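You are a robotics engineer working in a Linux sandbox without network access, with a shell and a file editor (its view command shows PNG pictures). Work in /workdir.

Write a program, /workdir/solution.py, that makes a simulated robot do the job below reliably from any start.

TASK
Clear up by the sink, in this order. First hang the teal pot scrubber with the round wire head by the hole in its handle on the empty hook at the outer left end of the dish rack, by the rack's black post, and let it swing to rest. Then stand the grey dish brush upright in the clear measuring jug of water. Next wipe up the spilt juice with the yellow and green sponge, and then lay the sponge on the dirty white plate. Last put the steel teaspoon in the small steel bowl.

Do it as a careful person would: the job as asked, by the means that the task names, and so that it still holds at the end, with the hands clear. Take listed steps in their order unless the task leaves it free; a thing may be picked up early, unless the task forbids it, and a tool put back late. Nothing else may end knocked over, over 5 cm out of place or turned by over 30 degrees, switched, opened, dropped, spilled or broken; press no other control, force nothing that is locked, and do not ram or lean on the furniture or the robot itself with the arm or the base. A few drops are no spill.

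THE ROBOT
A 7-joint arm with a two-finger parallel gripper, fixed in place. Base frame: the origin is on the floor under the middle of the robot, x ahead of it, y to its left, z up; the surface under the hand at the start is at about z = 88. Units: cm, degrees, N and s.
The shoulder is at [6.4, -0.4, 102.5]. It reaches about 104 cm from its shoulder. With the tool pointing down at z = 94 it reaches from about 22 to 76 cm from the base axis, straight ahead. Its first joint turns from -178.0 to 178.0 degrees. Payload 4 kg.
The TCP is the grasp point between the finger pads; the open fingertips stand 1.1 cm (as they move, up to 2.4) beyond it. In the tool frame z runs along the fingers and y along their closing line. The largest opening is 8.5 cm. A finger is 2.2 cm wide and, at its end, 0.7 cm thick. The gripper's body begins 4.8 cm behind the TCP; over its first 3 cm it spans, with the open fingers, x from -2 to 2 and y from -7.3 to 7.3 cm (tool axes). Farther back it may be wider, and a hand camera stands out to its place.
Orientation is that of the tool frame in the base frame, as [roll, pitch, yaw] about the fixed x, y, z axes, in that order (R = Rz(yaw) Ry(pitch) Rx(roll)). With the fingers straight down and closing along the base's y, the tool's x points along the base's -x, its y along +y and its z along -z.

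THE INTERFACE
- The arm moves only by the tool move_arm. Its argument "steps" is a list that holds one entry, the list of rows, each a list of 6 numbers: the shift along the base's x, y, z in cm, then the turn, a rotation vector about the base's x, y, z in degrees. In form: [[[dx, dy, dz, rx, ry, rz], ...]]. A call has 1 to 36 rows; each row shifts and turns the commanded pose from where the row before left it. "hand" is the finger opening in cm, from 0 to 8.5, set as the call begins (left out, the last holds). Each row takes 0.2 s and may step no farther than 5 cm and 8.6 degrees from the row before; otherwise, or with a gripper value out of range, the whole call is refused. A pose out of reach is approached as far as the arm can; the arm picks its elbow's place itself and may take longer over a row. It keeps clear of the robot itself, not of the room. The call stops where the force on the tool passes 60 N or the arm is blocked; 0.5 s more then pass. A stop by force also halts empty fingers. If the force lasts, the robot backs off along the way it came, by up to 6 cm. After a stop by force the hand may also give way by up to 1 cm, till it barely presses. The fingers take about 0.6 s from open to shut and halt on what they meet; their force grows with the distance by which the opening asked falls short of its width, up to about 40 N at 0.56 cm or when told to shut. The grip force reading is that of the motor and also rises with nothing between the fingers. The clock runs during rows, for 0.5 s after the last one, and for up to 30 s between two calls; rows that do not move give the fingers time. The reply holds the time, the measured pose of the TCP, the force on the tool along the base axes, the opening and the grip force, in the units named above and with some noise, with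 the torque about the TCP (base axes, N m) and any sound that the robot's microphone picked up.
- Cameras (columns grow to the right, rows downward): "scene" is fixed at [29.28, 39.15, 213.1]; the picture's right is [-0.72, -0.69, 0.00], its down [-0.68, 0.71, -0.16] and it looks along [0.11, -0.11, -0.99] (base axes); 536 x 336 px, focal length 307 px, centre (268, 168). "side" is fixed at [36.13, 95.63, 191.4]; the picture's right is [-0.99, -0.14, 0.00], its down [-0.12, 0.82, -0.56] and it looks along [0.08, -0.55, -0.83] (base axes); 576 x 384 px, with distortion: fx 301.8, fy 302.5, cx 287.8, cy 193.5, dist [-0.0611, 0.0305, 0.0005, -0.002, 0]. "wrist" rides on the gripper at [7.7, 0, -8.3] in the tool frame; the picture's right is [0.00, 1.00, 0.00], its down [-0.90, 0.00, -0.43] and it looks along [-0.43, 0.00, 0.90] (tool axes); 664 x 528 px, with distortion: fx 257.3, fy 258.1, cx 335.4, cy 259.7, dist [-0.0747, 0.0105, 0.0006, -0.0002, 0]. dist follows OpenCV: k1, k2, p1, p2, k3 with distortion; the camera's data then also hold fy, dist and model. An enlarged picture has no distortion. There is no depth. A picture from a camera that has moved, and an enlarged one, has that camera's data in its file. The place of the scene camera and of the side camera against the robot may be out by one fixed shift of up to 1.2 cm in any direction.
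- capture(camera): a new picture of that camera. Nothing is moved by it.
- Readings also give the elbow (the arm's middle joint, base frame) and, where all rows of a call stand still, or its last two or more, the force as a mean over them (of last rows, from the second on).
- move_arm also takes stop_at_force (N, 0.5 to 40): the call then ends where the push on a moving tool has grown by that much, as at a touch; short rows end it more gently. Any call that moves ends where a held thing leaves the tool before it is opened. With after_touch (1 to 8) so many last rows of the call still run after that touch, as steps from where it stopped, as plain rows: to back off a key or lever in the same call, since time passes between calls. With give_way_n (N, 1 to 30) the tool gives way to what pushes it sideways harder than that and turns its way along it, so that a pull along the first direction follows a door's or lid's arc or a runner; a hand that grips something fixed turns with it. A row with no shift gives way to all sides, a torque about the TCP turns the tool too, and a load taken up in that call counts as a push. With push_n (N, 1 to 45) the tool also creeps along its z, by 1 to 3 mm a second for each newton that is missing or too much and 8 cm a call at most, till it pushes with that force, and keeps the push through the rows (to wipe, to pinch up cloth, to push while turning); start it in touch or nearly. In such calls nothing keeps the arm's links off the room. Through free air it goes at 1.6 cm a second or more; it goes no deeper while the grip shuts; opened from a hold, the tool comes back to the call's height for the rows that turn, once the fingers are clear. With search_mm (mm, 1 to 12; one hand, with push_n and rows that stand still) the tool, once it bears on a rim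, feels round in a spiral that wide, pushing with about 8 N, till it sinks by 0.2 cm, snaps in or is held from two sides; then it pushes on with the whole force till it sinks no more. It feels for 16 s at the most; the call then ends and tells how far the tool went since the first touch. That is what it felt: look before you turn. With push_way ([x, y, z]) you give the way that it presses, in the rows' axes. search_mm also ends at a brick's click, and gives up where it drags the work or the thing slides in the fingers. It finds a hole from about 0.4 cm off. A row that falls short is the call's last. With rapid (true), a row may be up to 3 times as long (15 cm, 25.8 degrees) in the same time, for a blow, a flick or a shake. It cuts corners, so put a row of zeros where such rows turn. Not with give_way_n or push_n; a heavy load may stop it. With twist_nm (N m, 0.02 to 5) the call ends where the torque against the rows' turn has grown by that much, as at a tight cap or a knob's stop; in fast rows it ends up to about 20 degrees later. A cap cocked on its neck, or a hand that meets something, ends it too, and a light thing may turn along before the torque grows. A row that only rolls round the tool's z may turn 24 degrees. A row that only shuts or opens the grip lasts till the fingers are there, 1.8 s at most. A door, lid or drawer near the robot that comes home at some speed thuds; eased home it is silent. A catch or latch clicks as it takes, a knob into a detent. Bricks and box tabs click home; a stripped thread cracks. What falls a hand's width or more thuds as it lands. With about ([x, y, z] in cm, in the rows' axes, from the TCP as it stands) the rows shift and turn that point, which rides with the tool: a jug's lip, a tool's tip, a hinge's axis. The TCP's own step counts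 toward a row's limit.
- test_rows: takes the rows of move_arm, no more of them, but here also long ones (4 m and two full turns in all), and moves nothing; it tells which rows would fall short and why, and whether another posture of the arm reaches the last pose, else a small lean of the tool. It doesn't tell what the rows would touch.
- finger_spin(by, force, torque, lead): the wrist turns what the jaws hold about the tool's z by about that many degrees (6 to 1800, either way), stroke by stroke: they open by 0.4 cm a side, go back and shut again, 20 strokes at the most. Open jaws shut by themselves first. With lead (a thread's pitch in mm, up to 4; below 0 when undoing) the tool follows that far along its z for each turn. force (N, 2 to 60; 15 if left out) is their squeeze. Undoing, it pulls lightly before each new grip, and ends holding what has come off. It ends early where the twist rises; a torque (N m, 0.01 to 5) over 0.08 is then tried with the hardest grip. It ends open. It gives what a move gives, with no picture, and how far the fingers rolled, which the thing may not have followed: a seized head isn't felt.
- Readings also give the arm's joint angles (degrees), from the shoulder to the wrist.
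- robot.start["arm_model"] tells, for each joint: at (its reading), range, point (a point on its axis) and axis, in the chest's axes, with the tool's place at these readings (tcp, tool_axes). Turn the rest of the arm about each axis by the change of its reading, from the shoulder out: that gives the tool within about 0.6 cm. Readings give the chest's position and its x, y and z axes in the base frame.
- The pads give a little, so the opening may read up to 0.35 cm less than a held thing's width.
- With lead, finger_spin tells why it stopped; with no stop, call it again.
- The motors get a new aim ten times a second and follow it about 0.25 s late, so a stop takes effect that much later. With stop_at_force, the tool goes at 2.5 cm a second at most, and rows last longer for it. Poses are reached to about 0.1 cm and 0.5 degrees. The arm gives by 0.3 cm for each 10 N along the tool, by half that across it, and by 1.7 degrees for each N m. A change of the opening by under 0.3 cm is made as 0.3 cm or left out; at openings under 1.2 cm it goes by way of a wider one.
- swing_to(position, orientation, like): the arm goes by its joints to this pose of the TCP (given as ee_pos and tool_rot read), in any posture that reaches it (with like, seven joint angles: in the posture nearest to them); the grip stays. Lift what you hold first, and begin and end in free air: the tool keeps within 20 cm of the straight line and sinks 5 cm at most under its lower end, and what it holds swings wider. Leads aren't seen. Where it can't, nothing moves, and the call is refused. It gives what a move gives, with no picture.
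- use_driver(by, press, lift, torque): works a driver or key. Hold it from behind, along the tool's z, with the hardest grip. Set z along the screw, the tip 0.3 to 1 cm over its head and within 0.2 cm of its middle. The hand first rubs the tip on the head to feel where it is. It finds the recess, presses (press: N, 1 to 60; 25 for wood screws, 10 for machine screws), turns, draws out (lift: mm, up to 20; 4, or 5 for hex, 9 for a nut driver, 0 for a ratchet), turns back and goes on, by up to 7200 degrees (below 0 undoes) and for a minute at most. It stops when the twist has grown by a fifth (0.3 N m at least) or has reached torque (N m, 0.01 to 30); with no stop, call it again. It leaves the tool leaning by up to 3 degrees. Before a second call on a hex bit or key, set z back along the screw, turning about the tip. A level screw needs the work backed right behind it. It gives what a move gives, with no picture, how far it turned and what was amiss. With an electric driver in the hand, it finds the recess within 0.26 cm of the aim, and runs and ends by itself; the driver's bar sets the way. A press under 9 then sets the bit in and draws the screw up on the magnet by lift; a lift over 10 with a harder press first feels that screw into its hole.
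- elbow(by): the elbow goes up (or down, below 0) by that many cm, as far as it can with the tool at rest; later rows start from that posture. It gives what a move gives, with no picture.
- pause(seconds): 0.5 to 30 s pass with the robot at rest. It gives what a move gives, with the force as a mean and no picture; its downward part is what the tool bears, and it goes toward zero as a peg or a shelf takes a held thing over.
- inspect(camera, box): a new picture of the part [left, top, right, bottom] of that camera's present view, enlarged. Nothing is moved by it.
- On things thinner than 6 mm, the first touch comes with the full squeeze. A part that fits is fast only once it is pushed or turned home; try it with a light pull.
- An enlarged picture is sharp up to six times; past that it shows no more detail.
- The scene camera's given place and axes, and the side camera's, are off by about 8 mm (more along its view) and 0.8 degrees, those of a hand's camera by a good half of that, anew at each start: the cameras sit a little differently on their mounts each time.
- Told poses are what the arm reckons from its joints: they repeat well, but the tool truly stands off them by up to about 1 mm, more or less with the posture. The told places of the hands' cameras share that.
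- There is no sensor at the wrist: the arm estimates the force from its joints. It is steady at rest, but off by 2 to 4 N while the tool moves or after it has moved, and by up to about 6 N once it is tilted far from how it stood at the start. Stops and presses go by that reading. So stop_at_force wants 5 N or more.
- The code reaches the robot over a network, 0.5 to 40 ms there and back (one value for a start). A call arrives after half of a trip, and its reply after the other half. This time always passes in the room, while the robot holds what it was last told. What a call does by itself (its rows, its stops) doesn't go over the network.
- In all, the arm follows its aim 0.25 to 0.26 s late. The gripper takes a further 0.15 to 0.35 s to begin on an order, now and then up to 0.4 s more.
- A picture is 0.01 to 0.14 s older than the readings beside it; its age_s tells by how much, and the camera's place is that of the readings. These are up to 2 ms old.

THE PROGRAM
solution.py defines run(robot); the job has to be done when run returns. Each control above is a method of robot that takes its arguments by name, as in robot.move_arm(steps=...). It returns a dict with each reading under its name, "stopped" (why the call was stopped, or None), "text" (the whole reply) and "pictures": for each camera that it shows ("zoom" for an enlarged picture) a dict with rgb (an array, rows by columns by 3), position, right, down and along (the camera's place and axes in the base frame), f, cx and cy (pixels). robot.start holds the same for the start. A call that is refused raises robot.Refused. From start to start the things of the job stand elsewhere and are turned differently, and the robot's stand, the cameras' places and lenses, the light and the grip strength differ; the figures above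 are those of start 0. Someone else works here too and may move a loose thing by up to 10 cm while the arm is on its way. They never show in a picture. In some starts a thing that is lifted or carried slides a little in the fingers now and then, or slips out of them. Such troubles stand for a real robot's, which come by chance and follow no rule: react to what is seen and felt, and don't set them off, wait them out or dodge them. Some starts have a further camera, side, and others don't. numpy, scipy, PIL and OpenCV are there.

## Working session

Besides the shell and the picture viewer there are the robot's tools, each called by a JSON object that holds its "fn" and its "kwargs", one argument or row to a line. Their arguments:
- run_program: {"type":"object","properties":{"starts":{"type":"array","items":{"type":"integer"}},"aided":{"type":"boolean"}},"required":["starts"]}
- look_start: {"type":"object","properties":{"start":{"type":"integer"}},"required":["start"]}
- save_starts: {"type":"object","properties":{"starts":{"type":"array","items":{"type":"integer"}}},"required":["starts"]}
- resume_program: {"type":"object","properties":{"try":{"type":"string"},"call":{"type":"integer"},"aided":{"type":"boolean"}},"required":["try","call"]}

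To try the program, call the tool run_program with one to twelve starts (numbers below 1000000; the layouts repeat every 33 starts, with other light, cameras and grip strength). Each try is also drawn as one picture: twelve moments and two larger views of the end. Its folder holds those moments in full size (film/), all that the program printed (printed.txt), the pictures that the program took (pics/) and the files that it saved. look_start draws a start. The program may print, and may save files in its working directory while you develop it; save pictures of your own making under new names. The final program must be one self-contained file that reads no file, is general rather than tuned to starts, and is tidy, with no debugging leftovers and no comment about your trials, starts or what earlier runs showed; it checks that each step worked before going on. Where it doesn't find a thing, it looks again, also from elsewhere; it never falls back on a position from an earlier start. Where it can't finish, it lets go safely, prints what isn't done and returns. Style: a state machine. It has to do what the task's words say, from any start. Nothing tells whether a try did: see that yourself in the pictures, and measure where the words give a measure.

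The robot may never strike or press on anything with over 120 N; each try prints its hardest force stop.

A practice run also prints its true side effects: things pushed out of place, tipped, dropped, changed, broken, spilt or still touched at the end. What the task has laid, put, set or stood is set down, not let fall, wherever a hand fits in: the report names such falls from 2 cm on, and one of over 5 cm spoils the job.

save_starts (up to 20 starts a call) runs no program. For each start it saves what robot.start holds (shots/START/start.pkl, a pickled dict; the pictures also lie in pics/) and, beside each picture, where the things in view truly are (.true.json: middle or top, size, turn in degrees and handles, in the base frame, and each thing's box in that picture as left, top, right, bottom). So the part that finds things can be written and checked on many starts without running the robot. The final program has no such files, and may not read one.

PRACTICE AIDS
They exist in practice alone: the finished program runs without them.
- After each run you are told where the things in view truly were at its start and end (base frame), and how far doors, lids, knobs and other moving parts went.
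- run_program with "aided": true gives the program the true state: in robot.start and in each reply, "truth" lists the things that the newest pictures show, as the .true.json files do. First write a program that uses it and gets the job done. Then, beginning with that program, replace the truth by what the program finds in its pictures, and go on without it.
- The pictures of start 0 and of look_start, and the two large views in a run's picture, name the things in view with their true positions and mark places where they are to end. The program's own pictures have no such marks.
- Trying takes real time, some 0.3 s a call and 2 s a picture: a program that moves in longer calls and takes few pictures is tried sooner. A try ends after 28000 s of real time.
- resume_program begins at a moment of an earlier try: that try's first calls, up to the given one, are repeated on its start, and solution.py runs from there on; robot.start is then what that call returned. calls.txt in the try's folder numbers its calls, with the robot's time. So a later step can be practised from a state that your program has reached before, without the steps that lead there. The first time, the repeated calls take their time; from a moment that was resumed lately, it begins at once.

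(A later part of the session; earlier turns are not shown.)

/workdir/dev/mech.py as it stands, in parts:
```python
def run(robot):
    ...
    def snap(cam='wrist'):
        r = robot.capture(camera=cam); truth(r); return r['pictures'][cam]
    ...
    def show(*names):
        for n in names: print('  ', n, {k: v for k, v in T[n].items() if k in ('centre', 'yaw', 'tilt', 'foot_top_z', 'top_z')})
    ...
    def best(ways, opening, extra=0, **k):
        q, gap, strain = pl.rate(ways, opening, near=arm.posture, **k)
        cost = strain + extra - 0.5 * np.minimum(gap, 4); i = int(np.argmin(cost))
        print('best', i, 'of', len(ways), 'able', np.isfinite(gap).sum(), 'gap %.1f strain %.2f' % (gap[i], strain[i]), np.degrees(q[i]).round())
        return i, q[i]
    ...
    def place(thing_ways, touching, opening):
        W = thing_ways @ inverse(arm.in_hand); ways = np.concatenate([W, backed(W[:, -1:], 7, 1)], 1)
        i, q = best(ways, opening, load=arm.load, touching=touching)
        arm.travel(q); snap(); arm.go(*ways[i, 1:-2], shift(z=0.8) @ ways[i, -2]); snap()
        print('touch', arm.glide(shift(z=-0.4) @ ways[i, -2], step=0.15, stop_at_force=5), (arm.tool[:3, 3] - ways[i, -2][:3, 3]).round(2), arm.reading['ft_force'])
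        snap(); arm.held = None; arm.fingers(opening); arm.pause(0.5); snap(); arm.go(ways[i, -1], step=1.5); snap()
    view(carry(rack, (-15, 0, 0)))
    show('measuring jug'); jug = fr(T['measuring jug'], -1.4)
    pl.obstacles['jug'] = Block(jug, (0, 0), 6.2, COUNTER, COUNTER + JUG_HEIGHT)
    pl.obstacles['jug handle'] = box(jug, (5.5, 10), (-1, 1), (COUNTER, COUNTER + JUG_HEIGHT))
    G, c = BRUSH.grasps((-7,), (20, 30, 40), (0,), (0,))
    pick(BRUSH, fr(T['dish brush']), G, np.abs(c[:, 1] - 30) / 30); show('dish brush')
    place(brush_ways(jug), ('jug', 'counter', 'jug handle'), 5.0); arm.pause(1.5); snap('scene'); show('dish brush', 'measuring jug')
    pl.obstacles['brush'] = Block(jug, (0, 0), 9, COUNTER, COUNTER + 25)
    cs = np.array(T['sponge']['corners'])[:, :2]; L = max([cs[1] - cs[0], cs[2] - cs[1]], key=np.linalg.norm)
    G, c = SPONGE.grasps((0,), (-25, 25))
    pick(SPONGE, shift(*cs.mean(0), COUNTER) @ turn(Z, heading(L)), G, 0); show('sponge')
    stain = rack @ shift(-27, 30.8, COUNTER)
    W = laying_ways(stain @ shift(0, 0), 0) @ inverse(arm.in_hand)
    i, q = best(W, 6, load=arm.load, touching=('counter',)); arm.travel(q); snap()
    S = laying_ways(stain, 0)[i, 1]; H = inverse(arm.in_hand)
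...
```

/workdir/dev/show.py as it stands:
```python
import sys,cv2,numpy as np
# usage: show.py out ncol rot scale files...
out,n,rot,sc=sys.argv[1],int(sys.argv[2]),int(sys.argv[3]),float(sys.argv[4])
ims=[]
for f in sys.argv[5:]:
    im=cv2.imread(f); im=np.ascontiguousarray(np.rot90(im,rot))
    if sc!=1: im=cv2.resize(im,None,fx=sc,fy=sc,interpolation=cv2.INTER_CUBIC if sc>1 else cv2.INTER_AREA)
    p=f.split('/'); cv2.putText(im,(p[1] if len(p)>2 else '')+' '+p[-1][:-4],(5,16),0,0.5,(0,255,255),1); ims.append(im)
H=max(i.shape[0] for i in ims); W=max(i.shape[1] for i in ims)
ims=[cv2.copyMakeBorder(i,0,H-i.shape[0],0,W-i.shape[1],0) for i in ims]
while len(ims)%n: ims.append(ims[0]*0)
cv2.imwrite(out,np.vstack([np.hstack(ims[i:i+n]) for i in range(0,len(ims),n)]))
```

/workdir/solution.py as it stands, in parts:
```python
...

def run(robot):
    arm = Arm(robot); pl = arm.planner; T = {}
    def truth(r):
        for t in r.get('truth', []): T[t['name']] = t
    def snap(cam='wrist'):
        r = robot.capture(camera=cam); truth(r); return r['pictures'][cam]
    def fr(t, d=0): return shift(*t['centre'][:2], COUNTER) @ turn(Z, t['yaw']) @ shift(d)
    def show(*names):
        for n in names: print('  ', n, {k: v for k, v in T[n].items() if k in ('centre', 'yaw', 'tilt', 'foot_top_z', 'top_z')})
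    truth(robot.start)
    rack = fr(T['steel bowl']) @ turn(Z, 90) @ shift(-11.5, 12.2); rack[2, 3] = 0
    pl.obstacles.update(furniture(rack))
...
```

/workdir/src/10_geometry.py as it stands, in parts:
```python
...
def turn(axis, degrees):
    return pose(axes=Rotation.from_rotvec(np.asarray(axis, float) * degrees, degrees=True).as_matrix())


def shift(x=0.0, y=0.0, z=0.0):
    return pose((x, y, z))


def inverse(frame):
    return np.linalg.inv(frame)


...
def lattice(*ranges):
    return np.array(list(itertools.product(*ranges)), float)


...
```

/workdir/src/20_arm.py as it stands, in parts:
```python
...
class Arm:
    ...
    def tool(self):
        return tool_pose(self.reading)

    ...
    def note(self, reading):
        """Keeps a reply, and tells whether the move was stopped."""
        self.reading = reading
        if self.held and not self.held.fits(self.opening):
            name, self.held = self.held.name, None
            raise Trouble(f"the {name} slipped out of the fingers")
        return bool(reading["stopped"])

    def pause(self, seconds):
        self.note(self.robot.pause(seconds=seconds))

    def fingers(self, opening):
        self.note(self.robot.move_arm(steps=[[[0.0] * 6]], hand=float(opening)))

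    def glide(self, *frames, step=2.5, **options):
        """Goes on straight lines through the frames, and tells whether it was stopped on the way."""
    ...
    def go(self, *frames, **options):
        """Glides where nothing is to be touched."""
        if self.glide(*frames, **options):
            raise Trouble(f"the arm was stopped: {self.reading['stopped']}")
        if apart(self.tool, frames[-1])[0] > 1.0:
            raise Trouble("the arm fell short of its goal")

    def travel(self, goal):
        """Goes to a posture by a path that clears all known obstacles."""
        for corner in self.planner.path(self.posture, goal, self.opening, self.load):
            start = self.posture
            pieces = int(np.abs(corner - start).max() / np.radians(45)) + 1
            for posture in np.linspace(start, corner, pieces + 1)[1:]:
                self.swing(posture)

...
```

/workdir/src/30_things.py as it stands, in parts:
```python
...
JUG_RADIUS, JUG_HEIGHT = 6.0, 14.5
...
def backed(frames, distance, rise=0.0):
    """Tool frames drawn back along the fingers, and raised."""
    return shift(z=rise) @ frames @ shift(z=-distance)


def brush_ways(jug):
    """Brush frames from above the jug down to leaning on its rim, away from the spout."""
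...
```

View /workdir/runs/014_start0/film.png

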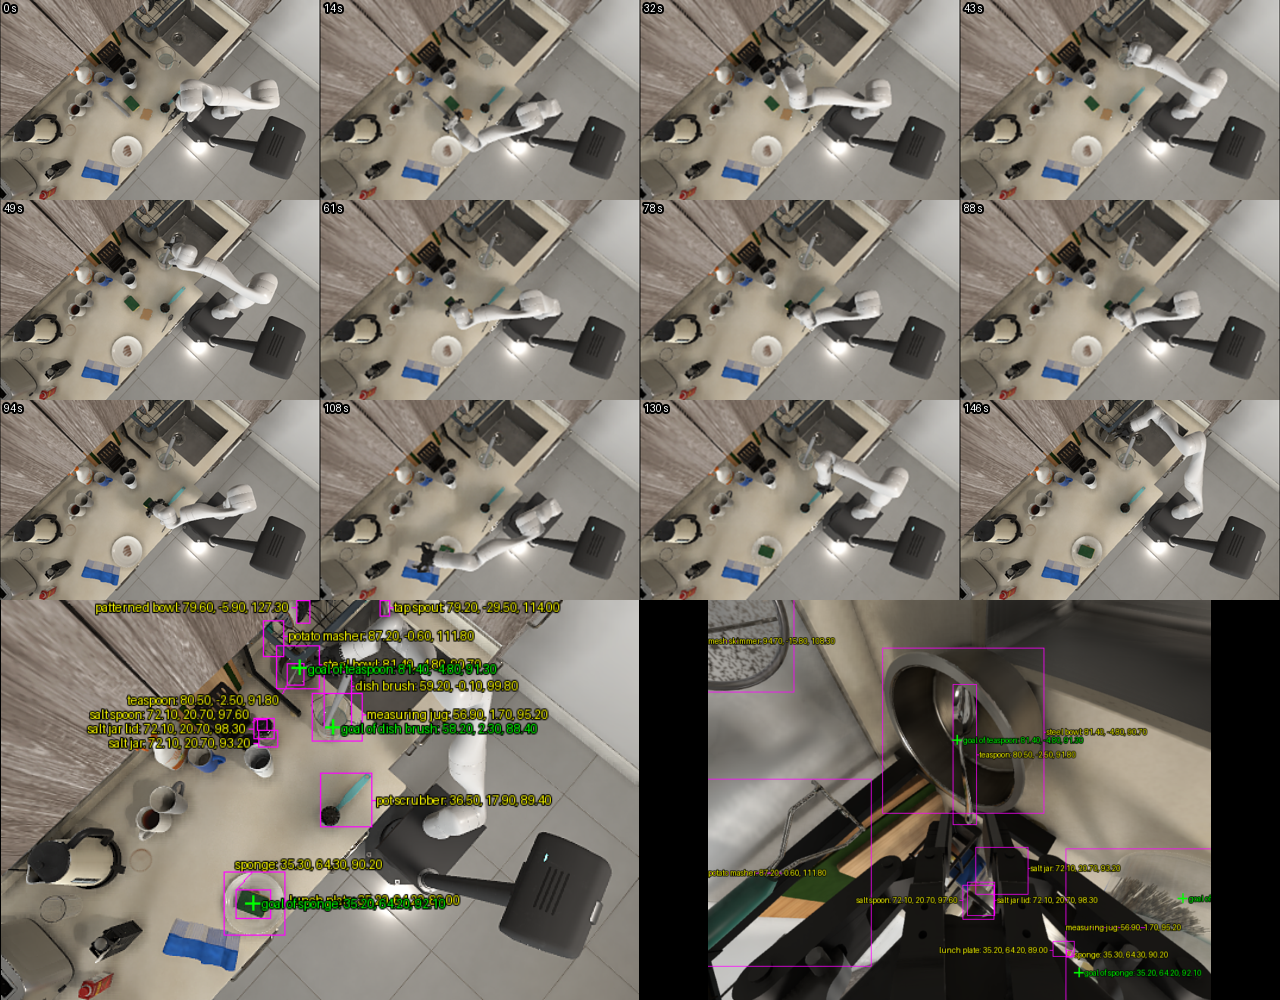

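```bash
cd /workdir && python dev/show.py view/a.png 6 0 0.45 $(ls runs/014_start0/pics/*_wrist.png | tail -n +2)
```

```text
(no output)
```

View /workdir/view/a.png

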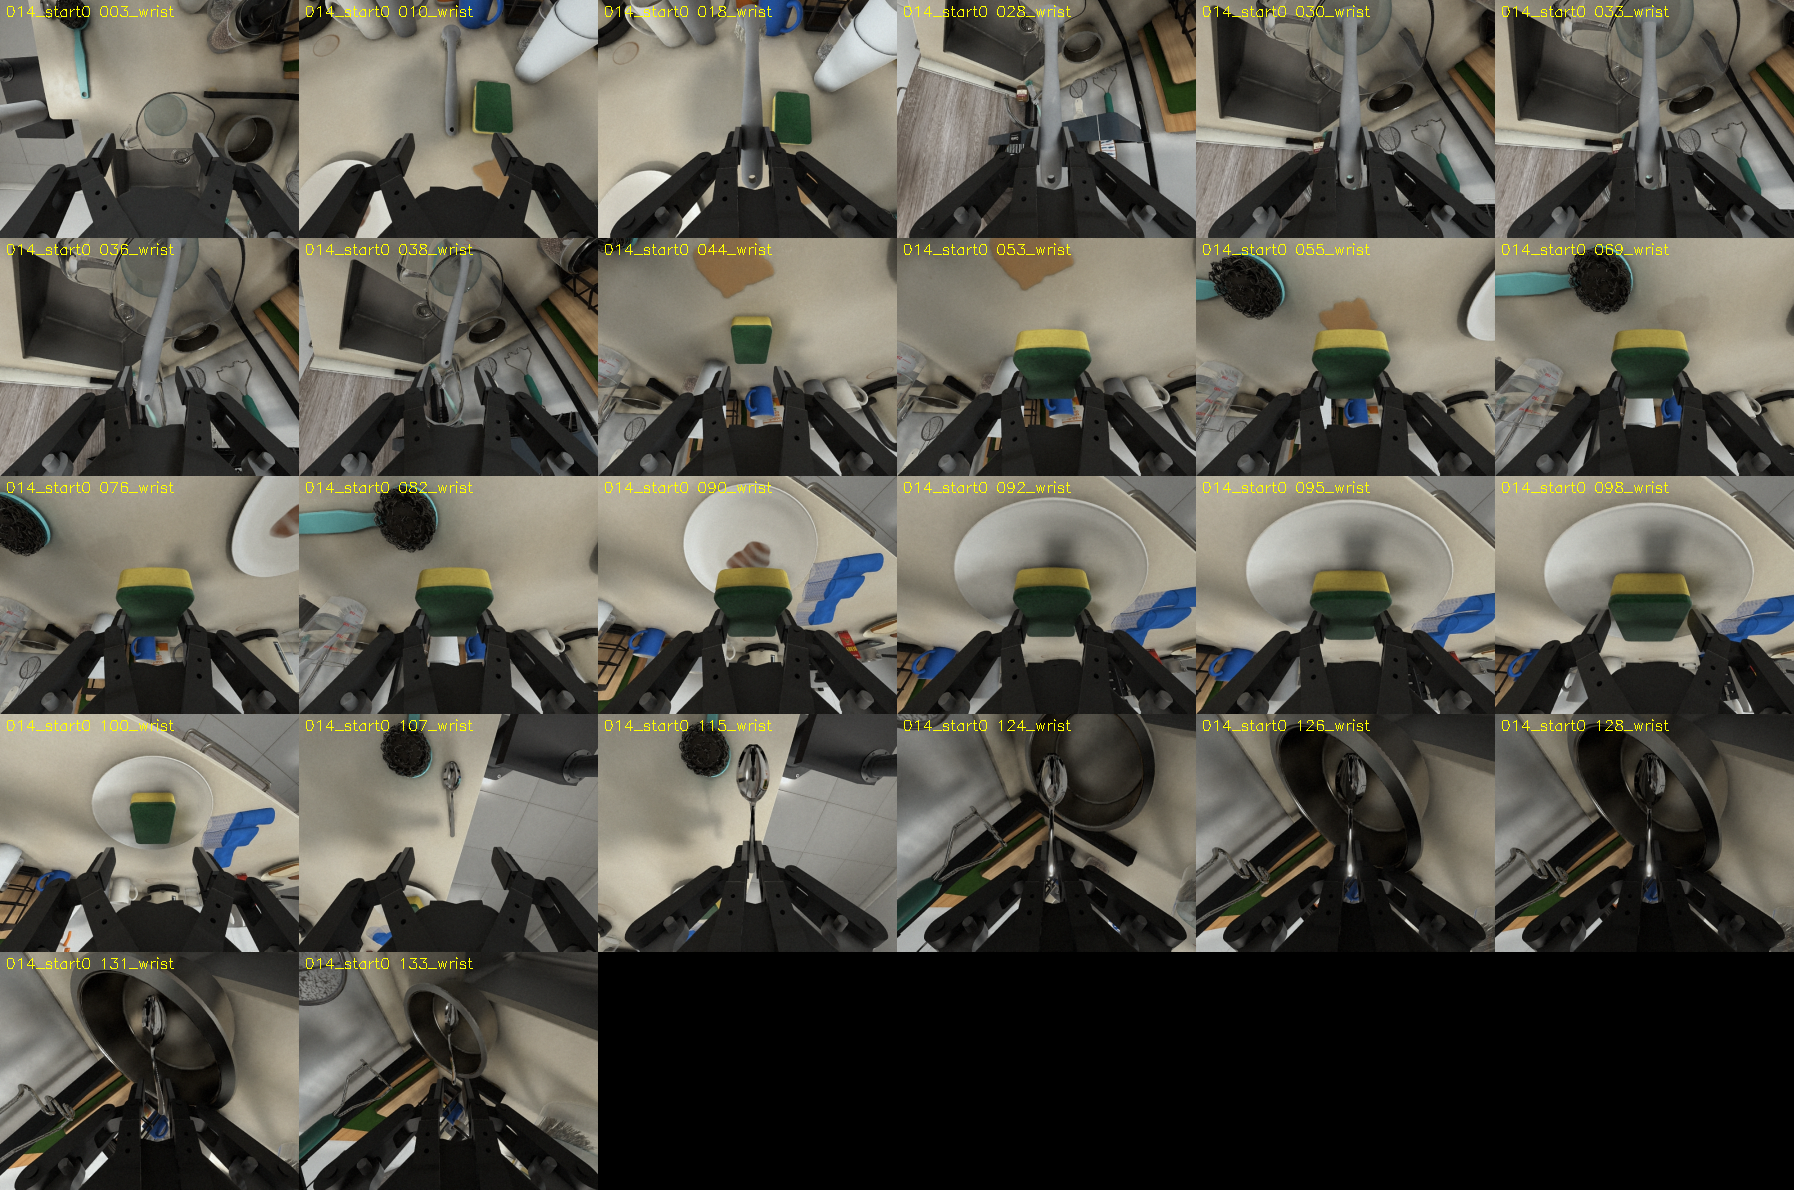

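```bash
cd /workdir && python - <<'E'
s=open('dev/mech.py').read()
a=s.index("    place(brush_ways(jug)")
s=s[:a]+'''    cfg = {35.2: (0, 0.0, 22), 32.0: (0, 0.8, 18.5), 33.4: (90, 0.0, 22), 48.2: (180, -0.5, 23), 45.0: (90, 1.2, 17)}[T['lunch plate']['centre'][0]]
    roll, a, lean = cfg; print(cfg)
    head, ways = shift(-10, 0, -2), []
    for side, r in lattice(range(-120, 121, 15), (roll, -roll)):
        upright = turn(Y, 90) @ turn(X, r) @ head; toward = jug @ turn(Z, side)
        ways.append([toward @ shift(z=JUG_HEIGHT + 7) @ upright, toward @ shift(z=4.5) @ upright, toward @ shift(a, 0, 3.2) @ turn(Y, lean) @ upright])
    W = np.array(ways) @ inverse(arm.in_hand); ways = np.concatenate([W, backed(W[:, -1:], 7, 1)], 1)
    i, q = best(ways, 5, load=arm.load, touching=('jug', 'counter', 'jug handle'))
    arm.travel(q); arm.go(*ways[i, 1:-2], shift(z=0.8) @ ways[i, -2]); snap(); show('dish brush', 'measuring jug')
    print('touch', arm.glide(shift(z=-0.6) @ ways[i, -2], step=0.15, stop_at_force=5), (arm.tool[:3, 3] - ways[i, -2][:3, 3]).round(2), arm.reading['ft_force'])
    snap(); show('dish brush'); arm.held = None
    for w in (2.8, 3.3, 4.0, 5.5):
        arm.fingers(w); snap(); show('dish brush')
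    arm.go(ways[i, -1], step=1.5); arm.pause(5); snap(); show('dish brush', 'measuring jug')
'''
open('dev/mech2.py','w').write(s)
E
cat src/10_geometry.py src/20_arm.py src/30_things.py dev/mech2.py > solution.py
```

```text
(no output)
```

{"fn": "run_program", "kwargs": {
  "starts": [0,8,16,17,18],
  "aided": true
}}

```text
start 0: the program crashed; ended at 24 s after 16 calls; force stops 0; side effects: sponge was laid on the spill, not wiped over it; picture: runs/015_start0/film.png
truly, at the start (base frame, cm): pot scrubber middle [36.5, 17.9, 89.4], turned 0.0 degrees; can opener hook top [86.0, 8.0, 116.7], turned -90.0 degrees; dish brush middle [62.5, 47.2, 90.0], turned 1.0 degrees; sponge middle [55.0, 39.5, 89.6]; lunch plate middle [35.2, 64.2, 89.0], turned -67.0 degrees; teaspoon middle [28.4, 32.8, 88.7], turned -78.0 degrees; steel bowl middle [81.5, -5.0, 90.7], turned -90.0 degrees; plastic beaker middle [64.5, 29.6, 97.7], turned -90.0 degrees
truly, at the end (base frame, cm): pot scrubber middle [36.5, 17.9, 89.4], turned 0.0 degrees; can opener hook top [86.0, 8.0, 116.7], turned -90.0 degrees; dish brush middle [55.8, 62.6, 89.5], turned 49.0 degrees; sponge middle [55.0, 39.5, 89.6]; lunch plate middle [35.2, 64.2, 89.0], turned -67.0 degrees; teaspoon middle [28.4, 32.8, 88.7], turned -78.0 degrees; steel bowl middle [81.5, -5.0, 90.7], turned -90.0 degrees; latte mug middle [77.5, 57.5, 94.7], turned -75.0 degrees; plastic beaker middle [64.5, 29.6, 97.7], turned -90.0 degrees; spray bottle trigger middle [88.8, 50.9, 110.5], turned to -0.0 degrees (shut 0.0, open 20.0); mug middle [79.5, 40.5, 92.7], turned -140.0 degrees; plastic beaker middle [64.5, 29.6, 94.3], turned -90.0 degrees; mug middle [77.2, 69.0, 92.7], turned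 105.0 degrees; sugar jar lid middle [71.7, 27.7, 98.1], turned -90.0 degrees; spray bottle middle [90.0, 47.5, 101.5], turned -70.0 degrees; sugar jar middle [71.7, 27.7, 93.2], turned -90.0 degrees
truly, parts that move: spray bottle trigger turns from 0 (shut) to 20 (open) degrees: -0 at the start, -0 to -0 on the way, -0 at the end; kettle lid turns from 0 (shut) to 82 (open) degrees: -0 at the start, -0 to -0 on the way, -0 at the end; cutlery drawer slides from 0 (shut) to 420 (open) mm: 0 at the start, 0 to 0 on the way, 0 at the end
best 9 of 36 able 25 gap 7.0 strain 0.09 [ -2.  25.   0.  66. -10.  89.  93.]
   measuring jug {'centre': [56.9, 1.7, 95.2], 'yaw': -157.0, 'tilt': 0, 'foot_top_z': [88.0, 102.5]}
best 2 of 3 able 3 gap 3.1 strain 0.25 [  65.   35.    0.   84. -133.  -52.   89.]
touch False
width 2.48 39.8
   dish brush {'centre': [57.9, 47.2, 98.3], 'yaw': 1.0, 'tilt': 0, 'foot_top_z': [96.3, 100.3]}
(0, 0.0, 22)
best 22 of 34 able 14 gap 5.2 strain 0.45 [-25.  24.   0.  54. -51. 100. -97.]
Traceback (most recent call last):
  File "solution.py", line 552, in run
    arm.travel(q); arm.go(*ways[i, 1:-2], shift(z=0.8) @ ways[i, -2]); snap(); show('dish brush', 'measuring jug')
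    ~~~~~~~~~~^^^
  File "solution.py", line 389, in travel
    self.swing(posture)
    ~~~~~~~~~~^^^^^^^^^
  File "solution.py", line 394, in swing
    stopped = self.note(self.robot.swing_to(
  File "solution.py", line 355, in note
    raise Trouble(f"the {name} slipped out of the fingers")
<run_path>.Trouble: the dish brush slipped out of the fingers

start 8: the program ran to its end; ended at 58 s after 38 calls; force stops 0; side effects: sponge was laid on the spill, not wiped over it; picture: runs/015_start8/film.png
truly, at the start (base frame, cm): pot scrubber middle [36.5, 17.9, 89.4], turned 0.0 degrees; can opener hook top [86.0, 8.0, 116.7], turned -90.0 degrees; dish brush middle [62.5, 47.2, 90.0], turned 1.0 degrees; sponge middle [49.4, 57.0, 89.6]; lunch plate middle [32.0, 64.6, 89.0], turned 89.0 degrees; teaspoon middle [31.3, 45.6, 88.7], turned 119.0 degrees; steel bowl middle [81.5, -5.0, 90.7], turned -90.0 degrees
truly, at the end (base frame, cm): pot scrubber middle [36.5, 17.9, 89.4], turned 0.0 degrees; can opener hook top [86.0, 8.0, 116.7], turned -90.0 degrees; dish brush middle [56.1, 13.2, 99.1], turned -45.0 degrees; sponge middle [49.4, 57.0, 89.6]; lunch plate middle [32.0, 64.6, 89.0], turned 89.0 degrees; teaspoon middle [31.3, 45.6, 88.7], turned 119.0 degrees; steel bowl middle [81.5, -5.0, 90.7], turned -90.0 degrees; measuring jug middle [58.6, 12.5, 95.2], turned 74.0 degrees; plastic beaker middle [64.5, 29.6, 97.7], turned -90.0 degrees; plastic beaker middle [64.5, 29.6, 94.3], turned -90.0 degrees; salt spoon middle [72.1, 20.7, 97.6], turned -115.0 degrees; salt jar lid middle [72.1, 20.7, 98.3], turned -90.0 degrees; sugar jar lid middle [71.7, 27.7, 98.1], turned -90.0 degrees; salt jar middle [72.1, 20.7, 93.2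], turned -90.0 degrees; sugar jar middle [71.7, 27.7, 93.2], turned -90.0 degrees; cutlery drawer middle [46.7, 30.0, 75.2], slid to 0.0 (shut 0.0, open 42.0)
truly, parts that move: cutlery drawer slides from 0 (shut) to 420 (open) mm: 0 at the start, 0 to 0 on the way, 0 at the end; spray bottle trigger turns from 0 (shut) to 20 (open) degrees: -0 at the start, -0 to -0 on the way, -0 at the end; kettle switch turns from 0 (shut) to 14 (open) degrees: 0 at the start, 0 to 0 on the way, 0 at the end
best 6 of 36 able 25 gap 9.3 strain 0.11 [-1. 18.  0. 76. -9. 81. 62.]
   measuring jug {'centre': [58.6, 12.5, 95.2], 'yaw': 74.0, 'tilt': 0, 'foot_top_z': [88.0, 102.5]}
best 2 of 3 able 3 gap 3.1 strain 0.23 [  65.   35.    0.   84. -133.  -52.   89.]
touch False
width 2.5 28.7
   dish brush {'centre': [58.0, 47.2, 98.4], 'yaw': 1.0, 'tilt': 1, 'foot_top_z': [96.3, 100.4]}
(0, 0.8, 18.5)
best 24 of 34 able 8 gap 2.1 strain 0.44 [  39.   20.    0.   59. -130.  -93.  -79.]
   dish brush {'centre': [55.5, 14.0, 101.5], 'yaw': -44.0, 'tilt': 109, 'foot_top_z': [89.1, 114.0]}
   measuring jug {'centre': [58.6, 12.5, 95.2], 'yaw': 74.0, 'tilt': 0, 'foot_top_z': [88.0, 102.5]}
touch False [ 0.03  0.01 -0.65] [2.0, -0.8, 0.6]
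   dish brush {'centre': [55.4, 14.0, 100.0], 'yaw': -45.0, 'tilt': 108, 'foot_top_z': [87.5, 112.5]}
   dish brush {'centre': [56.1, 13.2, 99.1], 'yaw': -45.0, 'tilt': 122, 'foot_top_z': [87.3, 110.8]}
   dish brush {'centre': [56.1, 13.2, 99.1], 'yaw': -45.0, 'tilt': 122, 'foot_top_z': [87.3, 110.8]}
   dish brush {'centre': [56.1, 13.2, 99.1], 'yaw': -45.0, 'tilt': 122, 'foot_top_z': [87.3, 110.8]}
   dish brush {'centre': [56.1, 13.2, 99.1], 'yaw': -45.0, 'tilt': 122, 'foot_top_z': [87.3, 110.8]}
   dish brush {'centre': [56.1, 13.2, 99.1], 'yaw': -45.0, 'tilt': 122, 'foot_top_z': [87.3, 110.8]}
   measuring jug {'centre': [58.6, 12.5, 95.2], 'yaw': 74.0, 'tilt': 0, 'foot_top_z': [88.0, 102.5]}

start 16: the program crashed; ended at 26 s after 15 calls; force stops 0; side effects: sponge was laid on the spill, not wiped over it; picture: runs/015_start16/film.png
truly, at the start (base frame, cm): pot scrubber middle [36.5, 17.9, 89.4], turned 0.0 degrees; can opener hook top [86.0, 8.0, 116.7], turned -90.0 degrees; dish brush middle [62.5, 47.2, 90.0], turned 1.0 degrees; sponge middle [55.0, 39.5, 89.6]; lunch plate middle [33.4, 63.5, 89.0], turned -154.0 degrees; teaspoon middle [27.1, 29.8, 88.7], turned -103.0 degrees; steel bowl middle [81.5, -5.0, 90.7], turned -90.0 degrees
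truly, at the end (base frame, cm): pot scrubber middle [36.5, 17.9, 89.4], turned 0.0 degrees; can opener hook top [86.0, 8.0, 116.7], turned -90.0 degrees; dish brush middle [57.7, 50.2, 90.0], turned 0.0 degrees; sponge middle [55.0, 39.5, 89.6]; lunch plate middle [33.4, 63.5, 89.0], turned -154.0 degrees; teaspoon middle [27.1, 29.8, 88.7], turned -103.0 degrees; steel bowl middle [81.5, -5.0, 90.7], turned -90.0 degrees; plastic beaker middle [64.5, 29.6, 97.7], turned -90.0 degrees; plastic beaker middle [64.5, 29.6, 94.3], turned -90.0 degrees; sugar jar lid middle [71.7, 27.7, 98.1], turned -90.0 degrees; cutlery drawer middle [46.7, 30.0, 75.2], slid to 0.0 (shut 0.0, open 42.0); sugar jar middle [71.7, 27.7, 93.2], turned -90.0 degrees; latte mug middle [77.5, 57.5, 94.7], turned -75.0 degrees; mug middle [79.5, 40.5, 92.7], turned -140.0 degrees; salt jar lid middle [72.1, 20.7, 98.3], turned -90.0 degrees; salt spoon middle [72.1, 20.7, 97.6], turned -115.0 degrees
truly, parts that move: cutlery drawer slides from 0 (shut) to 420 (open) mm: 0 at the start, 0 to 0 on the way, 0 at the end; tea drawer slides from 0 (shut) to 420 (open) mm: 0 at the start, 0 to 0 on the way, 0 at the end; kettle switch turns from 0 (shut) to 14 (open) degrees: 0 at the start, 0 to 0 on the way, 0 at the end
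best 6 of 36 able 25 gap 9.3 strain 0.11 [-1. 18.  0. 76. -9. 81. 62.]
   measuring jug {'centre': [51.7, -1.0, 95.2], 'yaw': -51.0, 'tilt': 0, 'foot_top_z': [88.0, 102.5]}
best 2 of 3 able 3 gap 3.1 strain 0.23 [  65.   35.    0.   84. -133.  -52.   89.]
touch False
width 2.48 36.4
Traceback (most recent call last):
  File "solution.py", line 543, in run
    pick(BRUSH, fr(T['dish brush']), G, np.abs(c[:, 1] - 30) / 30); show('dish brush')
    ~~~~^^^^^^^^^^^^^^^^^^^^^^^^^^^^^^^^^^^^^^^^^^^^^^^^^^^^^^^^^^
  File "solution.py", line 531, in pick
    arm.go(ways[i, 2]); snap(); return i
    ~~~~~~^^^^^^^^^^^^
  File "solution.py", line 378, in go
    if self.glide(*frames, **options):
       ~~~~~~~~~~^^^^^^^^^^^^^^^^^^^^
  File "solution.py", line 373, in glide
    return any(self.note(self.robot.move_arm(steps=[rows[first:first + 36]], **options))
  File "solution.py", line 373, in <genexpr>
    return any(self.note(self.robot.move_arm(steps=[rows[first:first + 36]], **options))
               ~~~~~~~~~^^^^^^^^^^^^^^^^^^^^^^^^^^^^^^^^^^^^^^^^^^^^^^^^^^^^^^^^^^^^^^^^
  File "solution.py", line 355, in note
    raise Trouble(f"the {name} slipped out of the fingers")
<run_path>.Trouble: the dish brush slipped out of the fingers

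start 17: the program ran to its end; ended at 56 s after 36 calls; force stops 0; side effects: sponge was laid on the spill, not wiped over it; picture: runs/015_start17/film.png
truly, at the start (base frame, cm): pot scrubber middle [36.5, 17.9, 89.4], turned 0.0 degrees; can opener hook top [86.0, 8.0, 116.7], turned -90.0 degrees; dish brush middle [62.5, 47.2, 90.0], turned 1.0 degrees; sponge middle [55.0, 39.5, 89.6]; lunch plate middle [48.2, 64.5, 89.0], turned -3.0 degrees; teaspoon middle [30.0, 37.6, 88.7], turned -128.0 degrees; steel bowl middle [81.6, -5.0, 90.7], turned -90.0 degrees; plastic beaker middle [64.5, 29.6, 97.7], turned -90.0 degrees
truly, at the end (base frame, cm): pot scrubber middle [36.5, 17.9, 89.4], turned 0.0 degrees; can opener hook top [86.0, 8.0, 116.7], turned -90.0 degrees; dish brush middle [55.3, -4.2, 99.8], turned 114.0 degrees; sponge middle [55.0, 39.5, 89.6]; lunch plate middle [48.2, 64.5, 89.0], turned -3.0 degrees; teaspoon middle [30.0, 37.6, 88.7], turned -128.0 degrees; steel bowl middle [81.6, -5.0, 90.7], turned -90.0 degrees; measuring jug middle [55.8, -2.0, 95.2], turned -5.0 degrees; patterned bowl middle [79.6, -5.9, 127.3], turned 94.0 degrees; rice bowl middle [79.6, -1.8, 128.1], turned -66.0 degrees; marbled dish middle [80.3, -11.8, 128.6], turned 96.0 degrees; potato masher middle [87.2, -0.6, 111.8], turned -90.0 degrees; salt spoon middle [72.1, 20.7, 97.6], turned -115.0 degrees; salt jar lid middle [72.1, 20.7, 98.3], turned -90.0 degrees; tap spout middle [79.2, -29.5, 114.0], turned to 0.0 degrees (shut 0.0, open 35.0); ginger grater middle [89.6, -13.1, 114.7], turned -90.0 degrees
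truly, parts that move: cutlery drawer slides from 0 (shut) to 420 (open) mm: 0 at the start, 0 to 0 on the way, 0 at the end; spray bottle trigger turns from 0 (shut) to 20 (open) degrees: -0 at the start, -0 to -0 on the way, -0 at the end; kettle switch turns from 0 (shut) to 14 (open) degrees: 0 at the start, 0 to 0 on the way, 0 at the end; tap spout turns from 0 (shut) to 35 (open) degrees: 0 at the start, 0 to 0 on the way, 0 at the end
best 9 of 36 able 25 gap 7.0 strain 0.09 [ -2.  25.   0.  66. -10.  90.  93.]
   measuring jug {'centre': [55.8, -2.0, 95.2], 'yaw': -5.0, 'tilt': 0, 'foot_top_z': [88.0, 102.5]}
best 2 of 3 able 3 gap 3.1 strain 0.25 [  65.   35.    0.   84. -133.  -52.   89.]
touch False
width 2.52 21.0
   dish brush {'centre': [58.1, 47.2, 98.3], 'yaw': 1.0, 'tilt': 0, 'foot_top_z': [96.4, 100.3]}
(180, -0.5, 23)
best 9 of 34 able 20 gap 6.2 strain 0.51 [  28.   17.    0.   65. -129.  -98.  -85.]
   dish brush {'centre': [55.7, -4.7, 100.5], 'yaw': 114.0, 'tilt': 69, 'foot_top_z': [88.1, 113.0]}
   measuring jug {'centre': [55.8, -2.0, 95.2], 'yaw': -5.0, 'tilt': 0, 'foot_top_z': [88.0, 102.5]}
touch True [ 0.12 -0.07  0.73] [0.3, -1.0, 0.4]
   dish brush {'centre': [55.7, -4.8, 100.5], 'yaw': 115.0, 'tilt': 68, 'foot_top_z': [88.1, 112.8]}
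   dish brush {'centre': [55.3, -4.2, 99.8], 'yaw': 114.0, 'tilt': 59, 'foot_top_z': [88.0, 111.5]}
   dish brush {'centre': [55.3, -4.2, 99.8], 'yaw': 114.0, 'tilt': 59, 'foot_top_z': [88.0, 111.5]}
   dish brush {'centre': [55.3, -4.2, 99.8], 'yaw': 114.0, 'tilt': 59, 'foot_top_z': [88.0, 111.5]}
   dish brush {'centre': [55.3, -4.2, 99.8], 'yaw': 114.0, 'tilt': 59, 'foot_top_z': [88.0, 111.5]}
   dish brush {'centre': [55.3, -4.2, 99.8], 'yaw': 114.0, 'tilt': 59, 'foot_top_z': [88.0, 111.5]}
   measuring jug {'centre': [55.8, -2.0, 95.2], 'yaw': -5.0, 'tilt': 0, 'foot_top_z': [88.0, 102.5]}

start 18: the program ran to its end; ended at 58 s after 38 calls; force stops 0; side effects: sponge was laid on the spill, not wiped over it; picture: runs/015_start18/film.png
truly, at the start (base frame, cm): pot scrubber middle [36.5, 17.9, 89.4], turned 0.0 degrees; can opener hook top [86.0, 8.0, 116.7], turned -90.0 degrees; dish brush middle [62.5, 47.2, 90.0], turned 1.0 degrees; sponge middle [55.0, 39.5, 89.6]; lunch plate middle [45.0, 67.3, 89.0], turned -92.0 degrees; teaspoon middle [29.3, 35.4, 88.7], turned 15.0 degrees; steel bowl middle [81.5, -5.0, 90.7], turned -90.0 degrees; measuring jug middle [52.7, 14.3, 95.2], turned 147.0 degrees; plastic beaker middle [64.5, 29.6, 97.7], turned -90.0 degrees; salt spoon middle [72.1, 20.7, 97.6], turned -115.0 degrees; plastic beaker middle [64.5, 29.6, 94.3], turned -90.0 degrees
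truly, at the end (base frame, cm): pot scrubber middle [36.5, 17.9, 89.4], turned 0.0 degrees; can opener hook top [86.0, 8.0, 116.7], turned -90.0 degrees; dish brush middle [51.3, 14.4, 99.3], turned -11.0 degrees; sponge middle [55.0, 39.5, 89.6]; lunch plate middle [45.0, 67.3, 89.0], turned -92.0 degrees; teaspoon middle [29.3, 35.4, 88.7], turned 15.0 degrees; steel bowl middle [81.5, -5.0, 90.7], turned -90.0 degrees; measuring jug middle [52.7, 14.3, 95.2], turned 148.0 degrees; salt spoon middle [72.1, 20.7, 97.6], turned -115.0 degrees; plastic beaker middle [64.5, 29.6, 97.7], turned -90.0 degrees; salt jar lid middle [72.1, 20.7, 98.3], turned -90.0 degrees; plastic beaker middle [64.5, 29.6, 94.3], turned -90.0 degrees; sugar jar lid middle [71.7, 27.7, 98.1], turned -90.0 degrees; salt jar middle [72.1, 20.7, 93.2], turned -90.0 degrees; sugar jar middle [71.7, 27.7, 93.2], turned -90.0 degrees; rice bowl middle [79.6, -1.9, 128.1], turned -66.0 degrees
truly, parts that move: spray bottle trigger turns from 0 (shut) to 20 (open) degrees: -0 at the start, -0 to -0 on the way, -0 at the end; cutlery drawer slides from 0 (shut) to 420 (open) mm: 0 at the start, 0 to 0 on the way, 0 at the end; tea drawer slides from 0 (shut) to 420 (open) mm: 0 at the start, 0 to 0 on the way, 0 at the end; kettle switch turns from 0 (shut) to 14 (open) degrees: 0 at the start, 0 to 0 on the way, 0 at the end
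best 8 of 36 able 25 gap 12.9 strain 0.08 [-35.  15.   0. 102. -42.  72. 112.]
   measuring jug {'centre': [52.7, 14.3, 95.2], 'yaw': 147.0, 'tilt': 0, 'foot_top_z': [88.0, 102.5]}
best 2 of 3 able 3 gap 3.1 strain 0.22 [  65.   35.    0.   84. -133.  -52.   89.]
touch False
width 2.48 39.8
   dish brush {'centre': [57.9, 47.1, 98.2], 'yaw': 1.0, 'tilt': 1, 'foot_top_z': [96.1, 100.3]}
(90, 1.2, 17)
best 19 of 34 able 13 gap 3.9 strain 0.43 [-14.  14.   0.  68. -50.  92. -99.]
   dish brush {'centre': [50.0, 14.8, 101.5], 'yaw': -17.0, 'tilt': 90, 'foot_top_z': [88.8, 114.2]}
   measuring jug {'centre': [52.7, 14.3, 95.2], 'yaw': 147.0, 'tilt': 0, 'foot_top_z': [88.0, 102.5]}
touch True [ 0.06  0.02 -0.32] [1.1, -1.3, 1.0]
   dish brush {'centre': [50.1, 14.9, 100.4], 'yaw': -17.0, 'tilt': 90, 'foot_top_z': [87.8, 113.1]}
   dish brush {'centre': [51.3, 14.4, 99.3], 'yaw': -11.0, 'tilt': 108, 'foot_top_z': [86.8, 111.8]}
   dish brush {'centre': [51.3, 14.4, 99.3], 'yaw': -11.0, 'tilt': 109, 'foot_top_z': [86.8, 111.8]}
   dish brush {'centre': [51.3, 14.4, 99.3], 'yaw': -11.0, 'tilt': 109, 'foot_top_z': [86.8, 111.8]}
   dish brush {'centre': [51.3, 14.4, 99.3], 'yaw': -11.0, 'tilt': 109, 'foot_top_z': [86.8, 111.8]}
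   dish brush {'centre': [51.3, 14.4, 99.3], 'yaw': -11.0, 'tilt': 109, 'foot_top_z': [86.8, 111.8]}
   measuring jug {'centre': [52.7, 14.3, 95.2], 'yaw': 148.0, 'tilt': 0, 'foot_top_z': [88.0, 102.5]}
```

View /workdir/runs/015_start16/film.png

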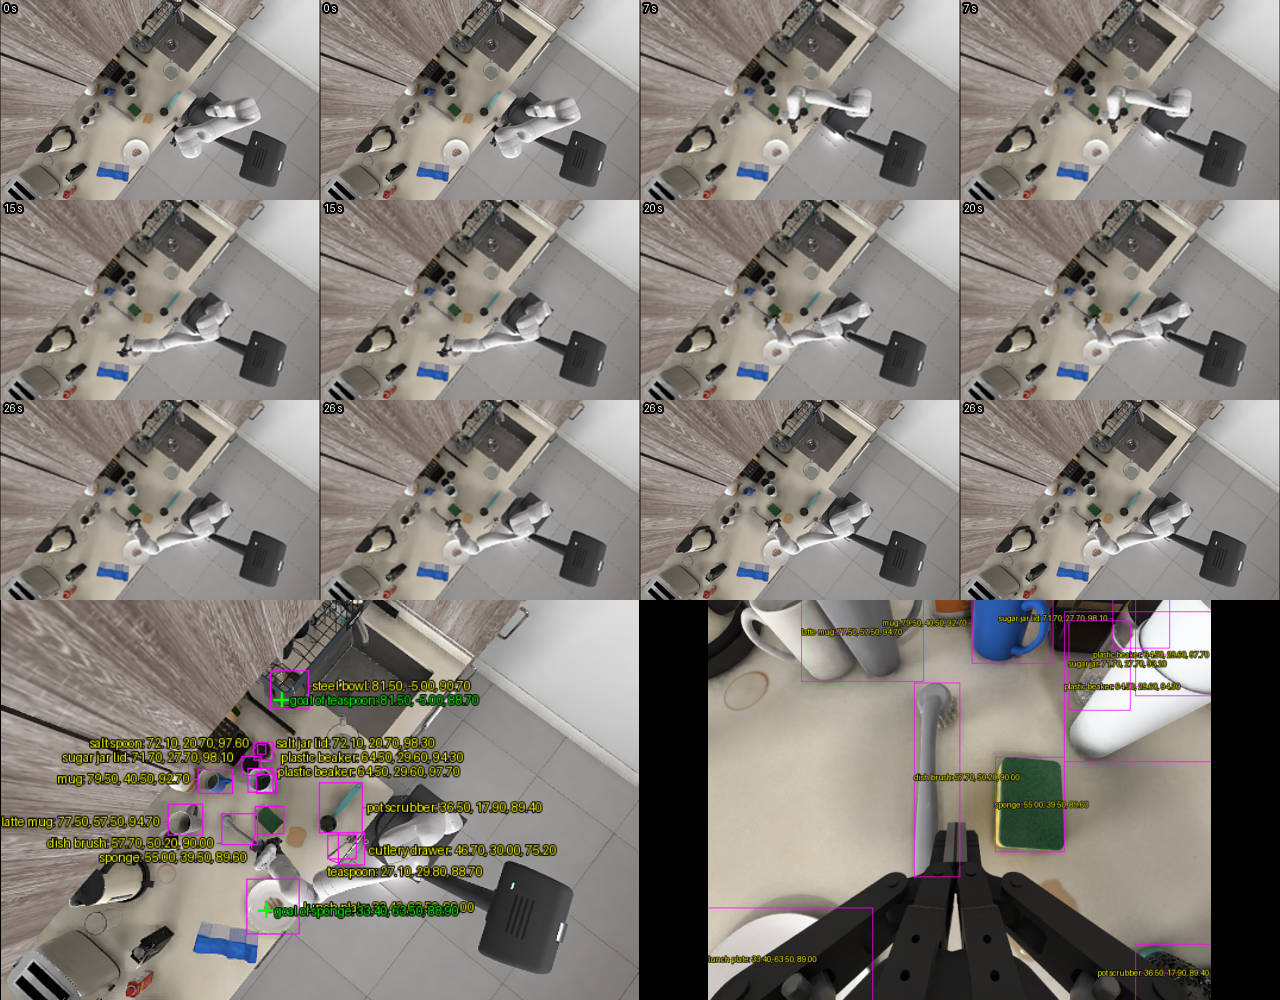

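```bash
cd /workdir && python - <<'E'
s=open('dev/mech2.py').read()
s=s.replace("{35.2: (0, 0.0, 22), 32.0: (0, 0.8, 18.5), 33.4: (90, 0.0, 22), 48.2: (180, -0.5, 23), 45.0: (90, 1.2, 17)}","{35.2: (0, 0.0, 22), 32.0: (0, 0.8, 18.5), 33.4: (180, 1.3, 16.5), 48.2: (180, 1.7, 15), 45.0: (90, 1.2, 17)}")
s=s.replace("    def truth(r):","""    note = arm.note
    def noted(r):
        if r['stopped']: print('STOPPED', r['stopped'], r['grip_width'], r['ee_pos'], r['clock'])
        try: return note(r)
        except Trouble: print(r['text'][:400]); raise
    arm.note = noted
    def truth(r):""")
s=s.replace("shift(z=-0.6) @ ways[i, -2], step=0.15","shift(z=0.1) @ ways[i, -2], step=0.15").replace("(2.8, 3.3, 4.0, 5.5)","(2.8, 5.5)").replace("def run(robot):","def run(robot):\n    try: run2(robot)\n    except Trouble as e: print(e)\ndef run2(robot):")
open('dev/mech2.py','w').write(s)
E
cat src/10_geometry.py src/20_arm.py src/30_things.py dev/mech2.py > solution.py
```

```text
(no output)
```

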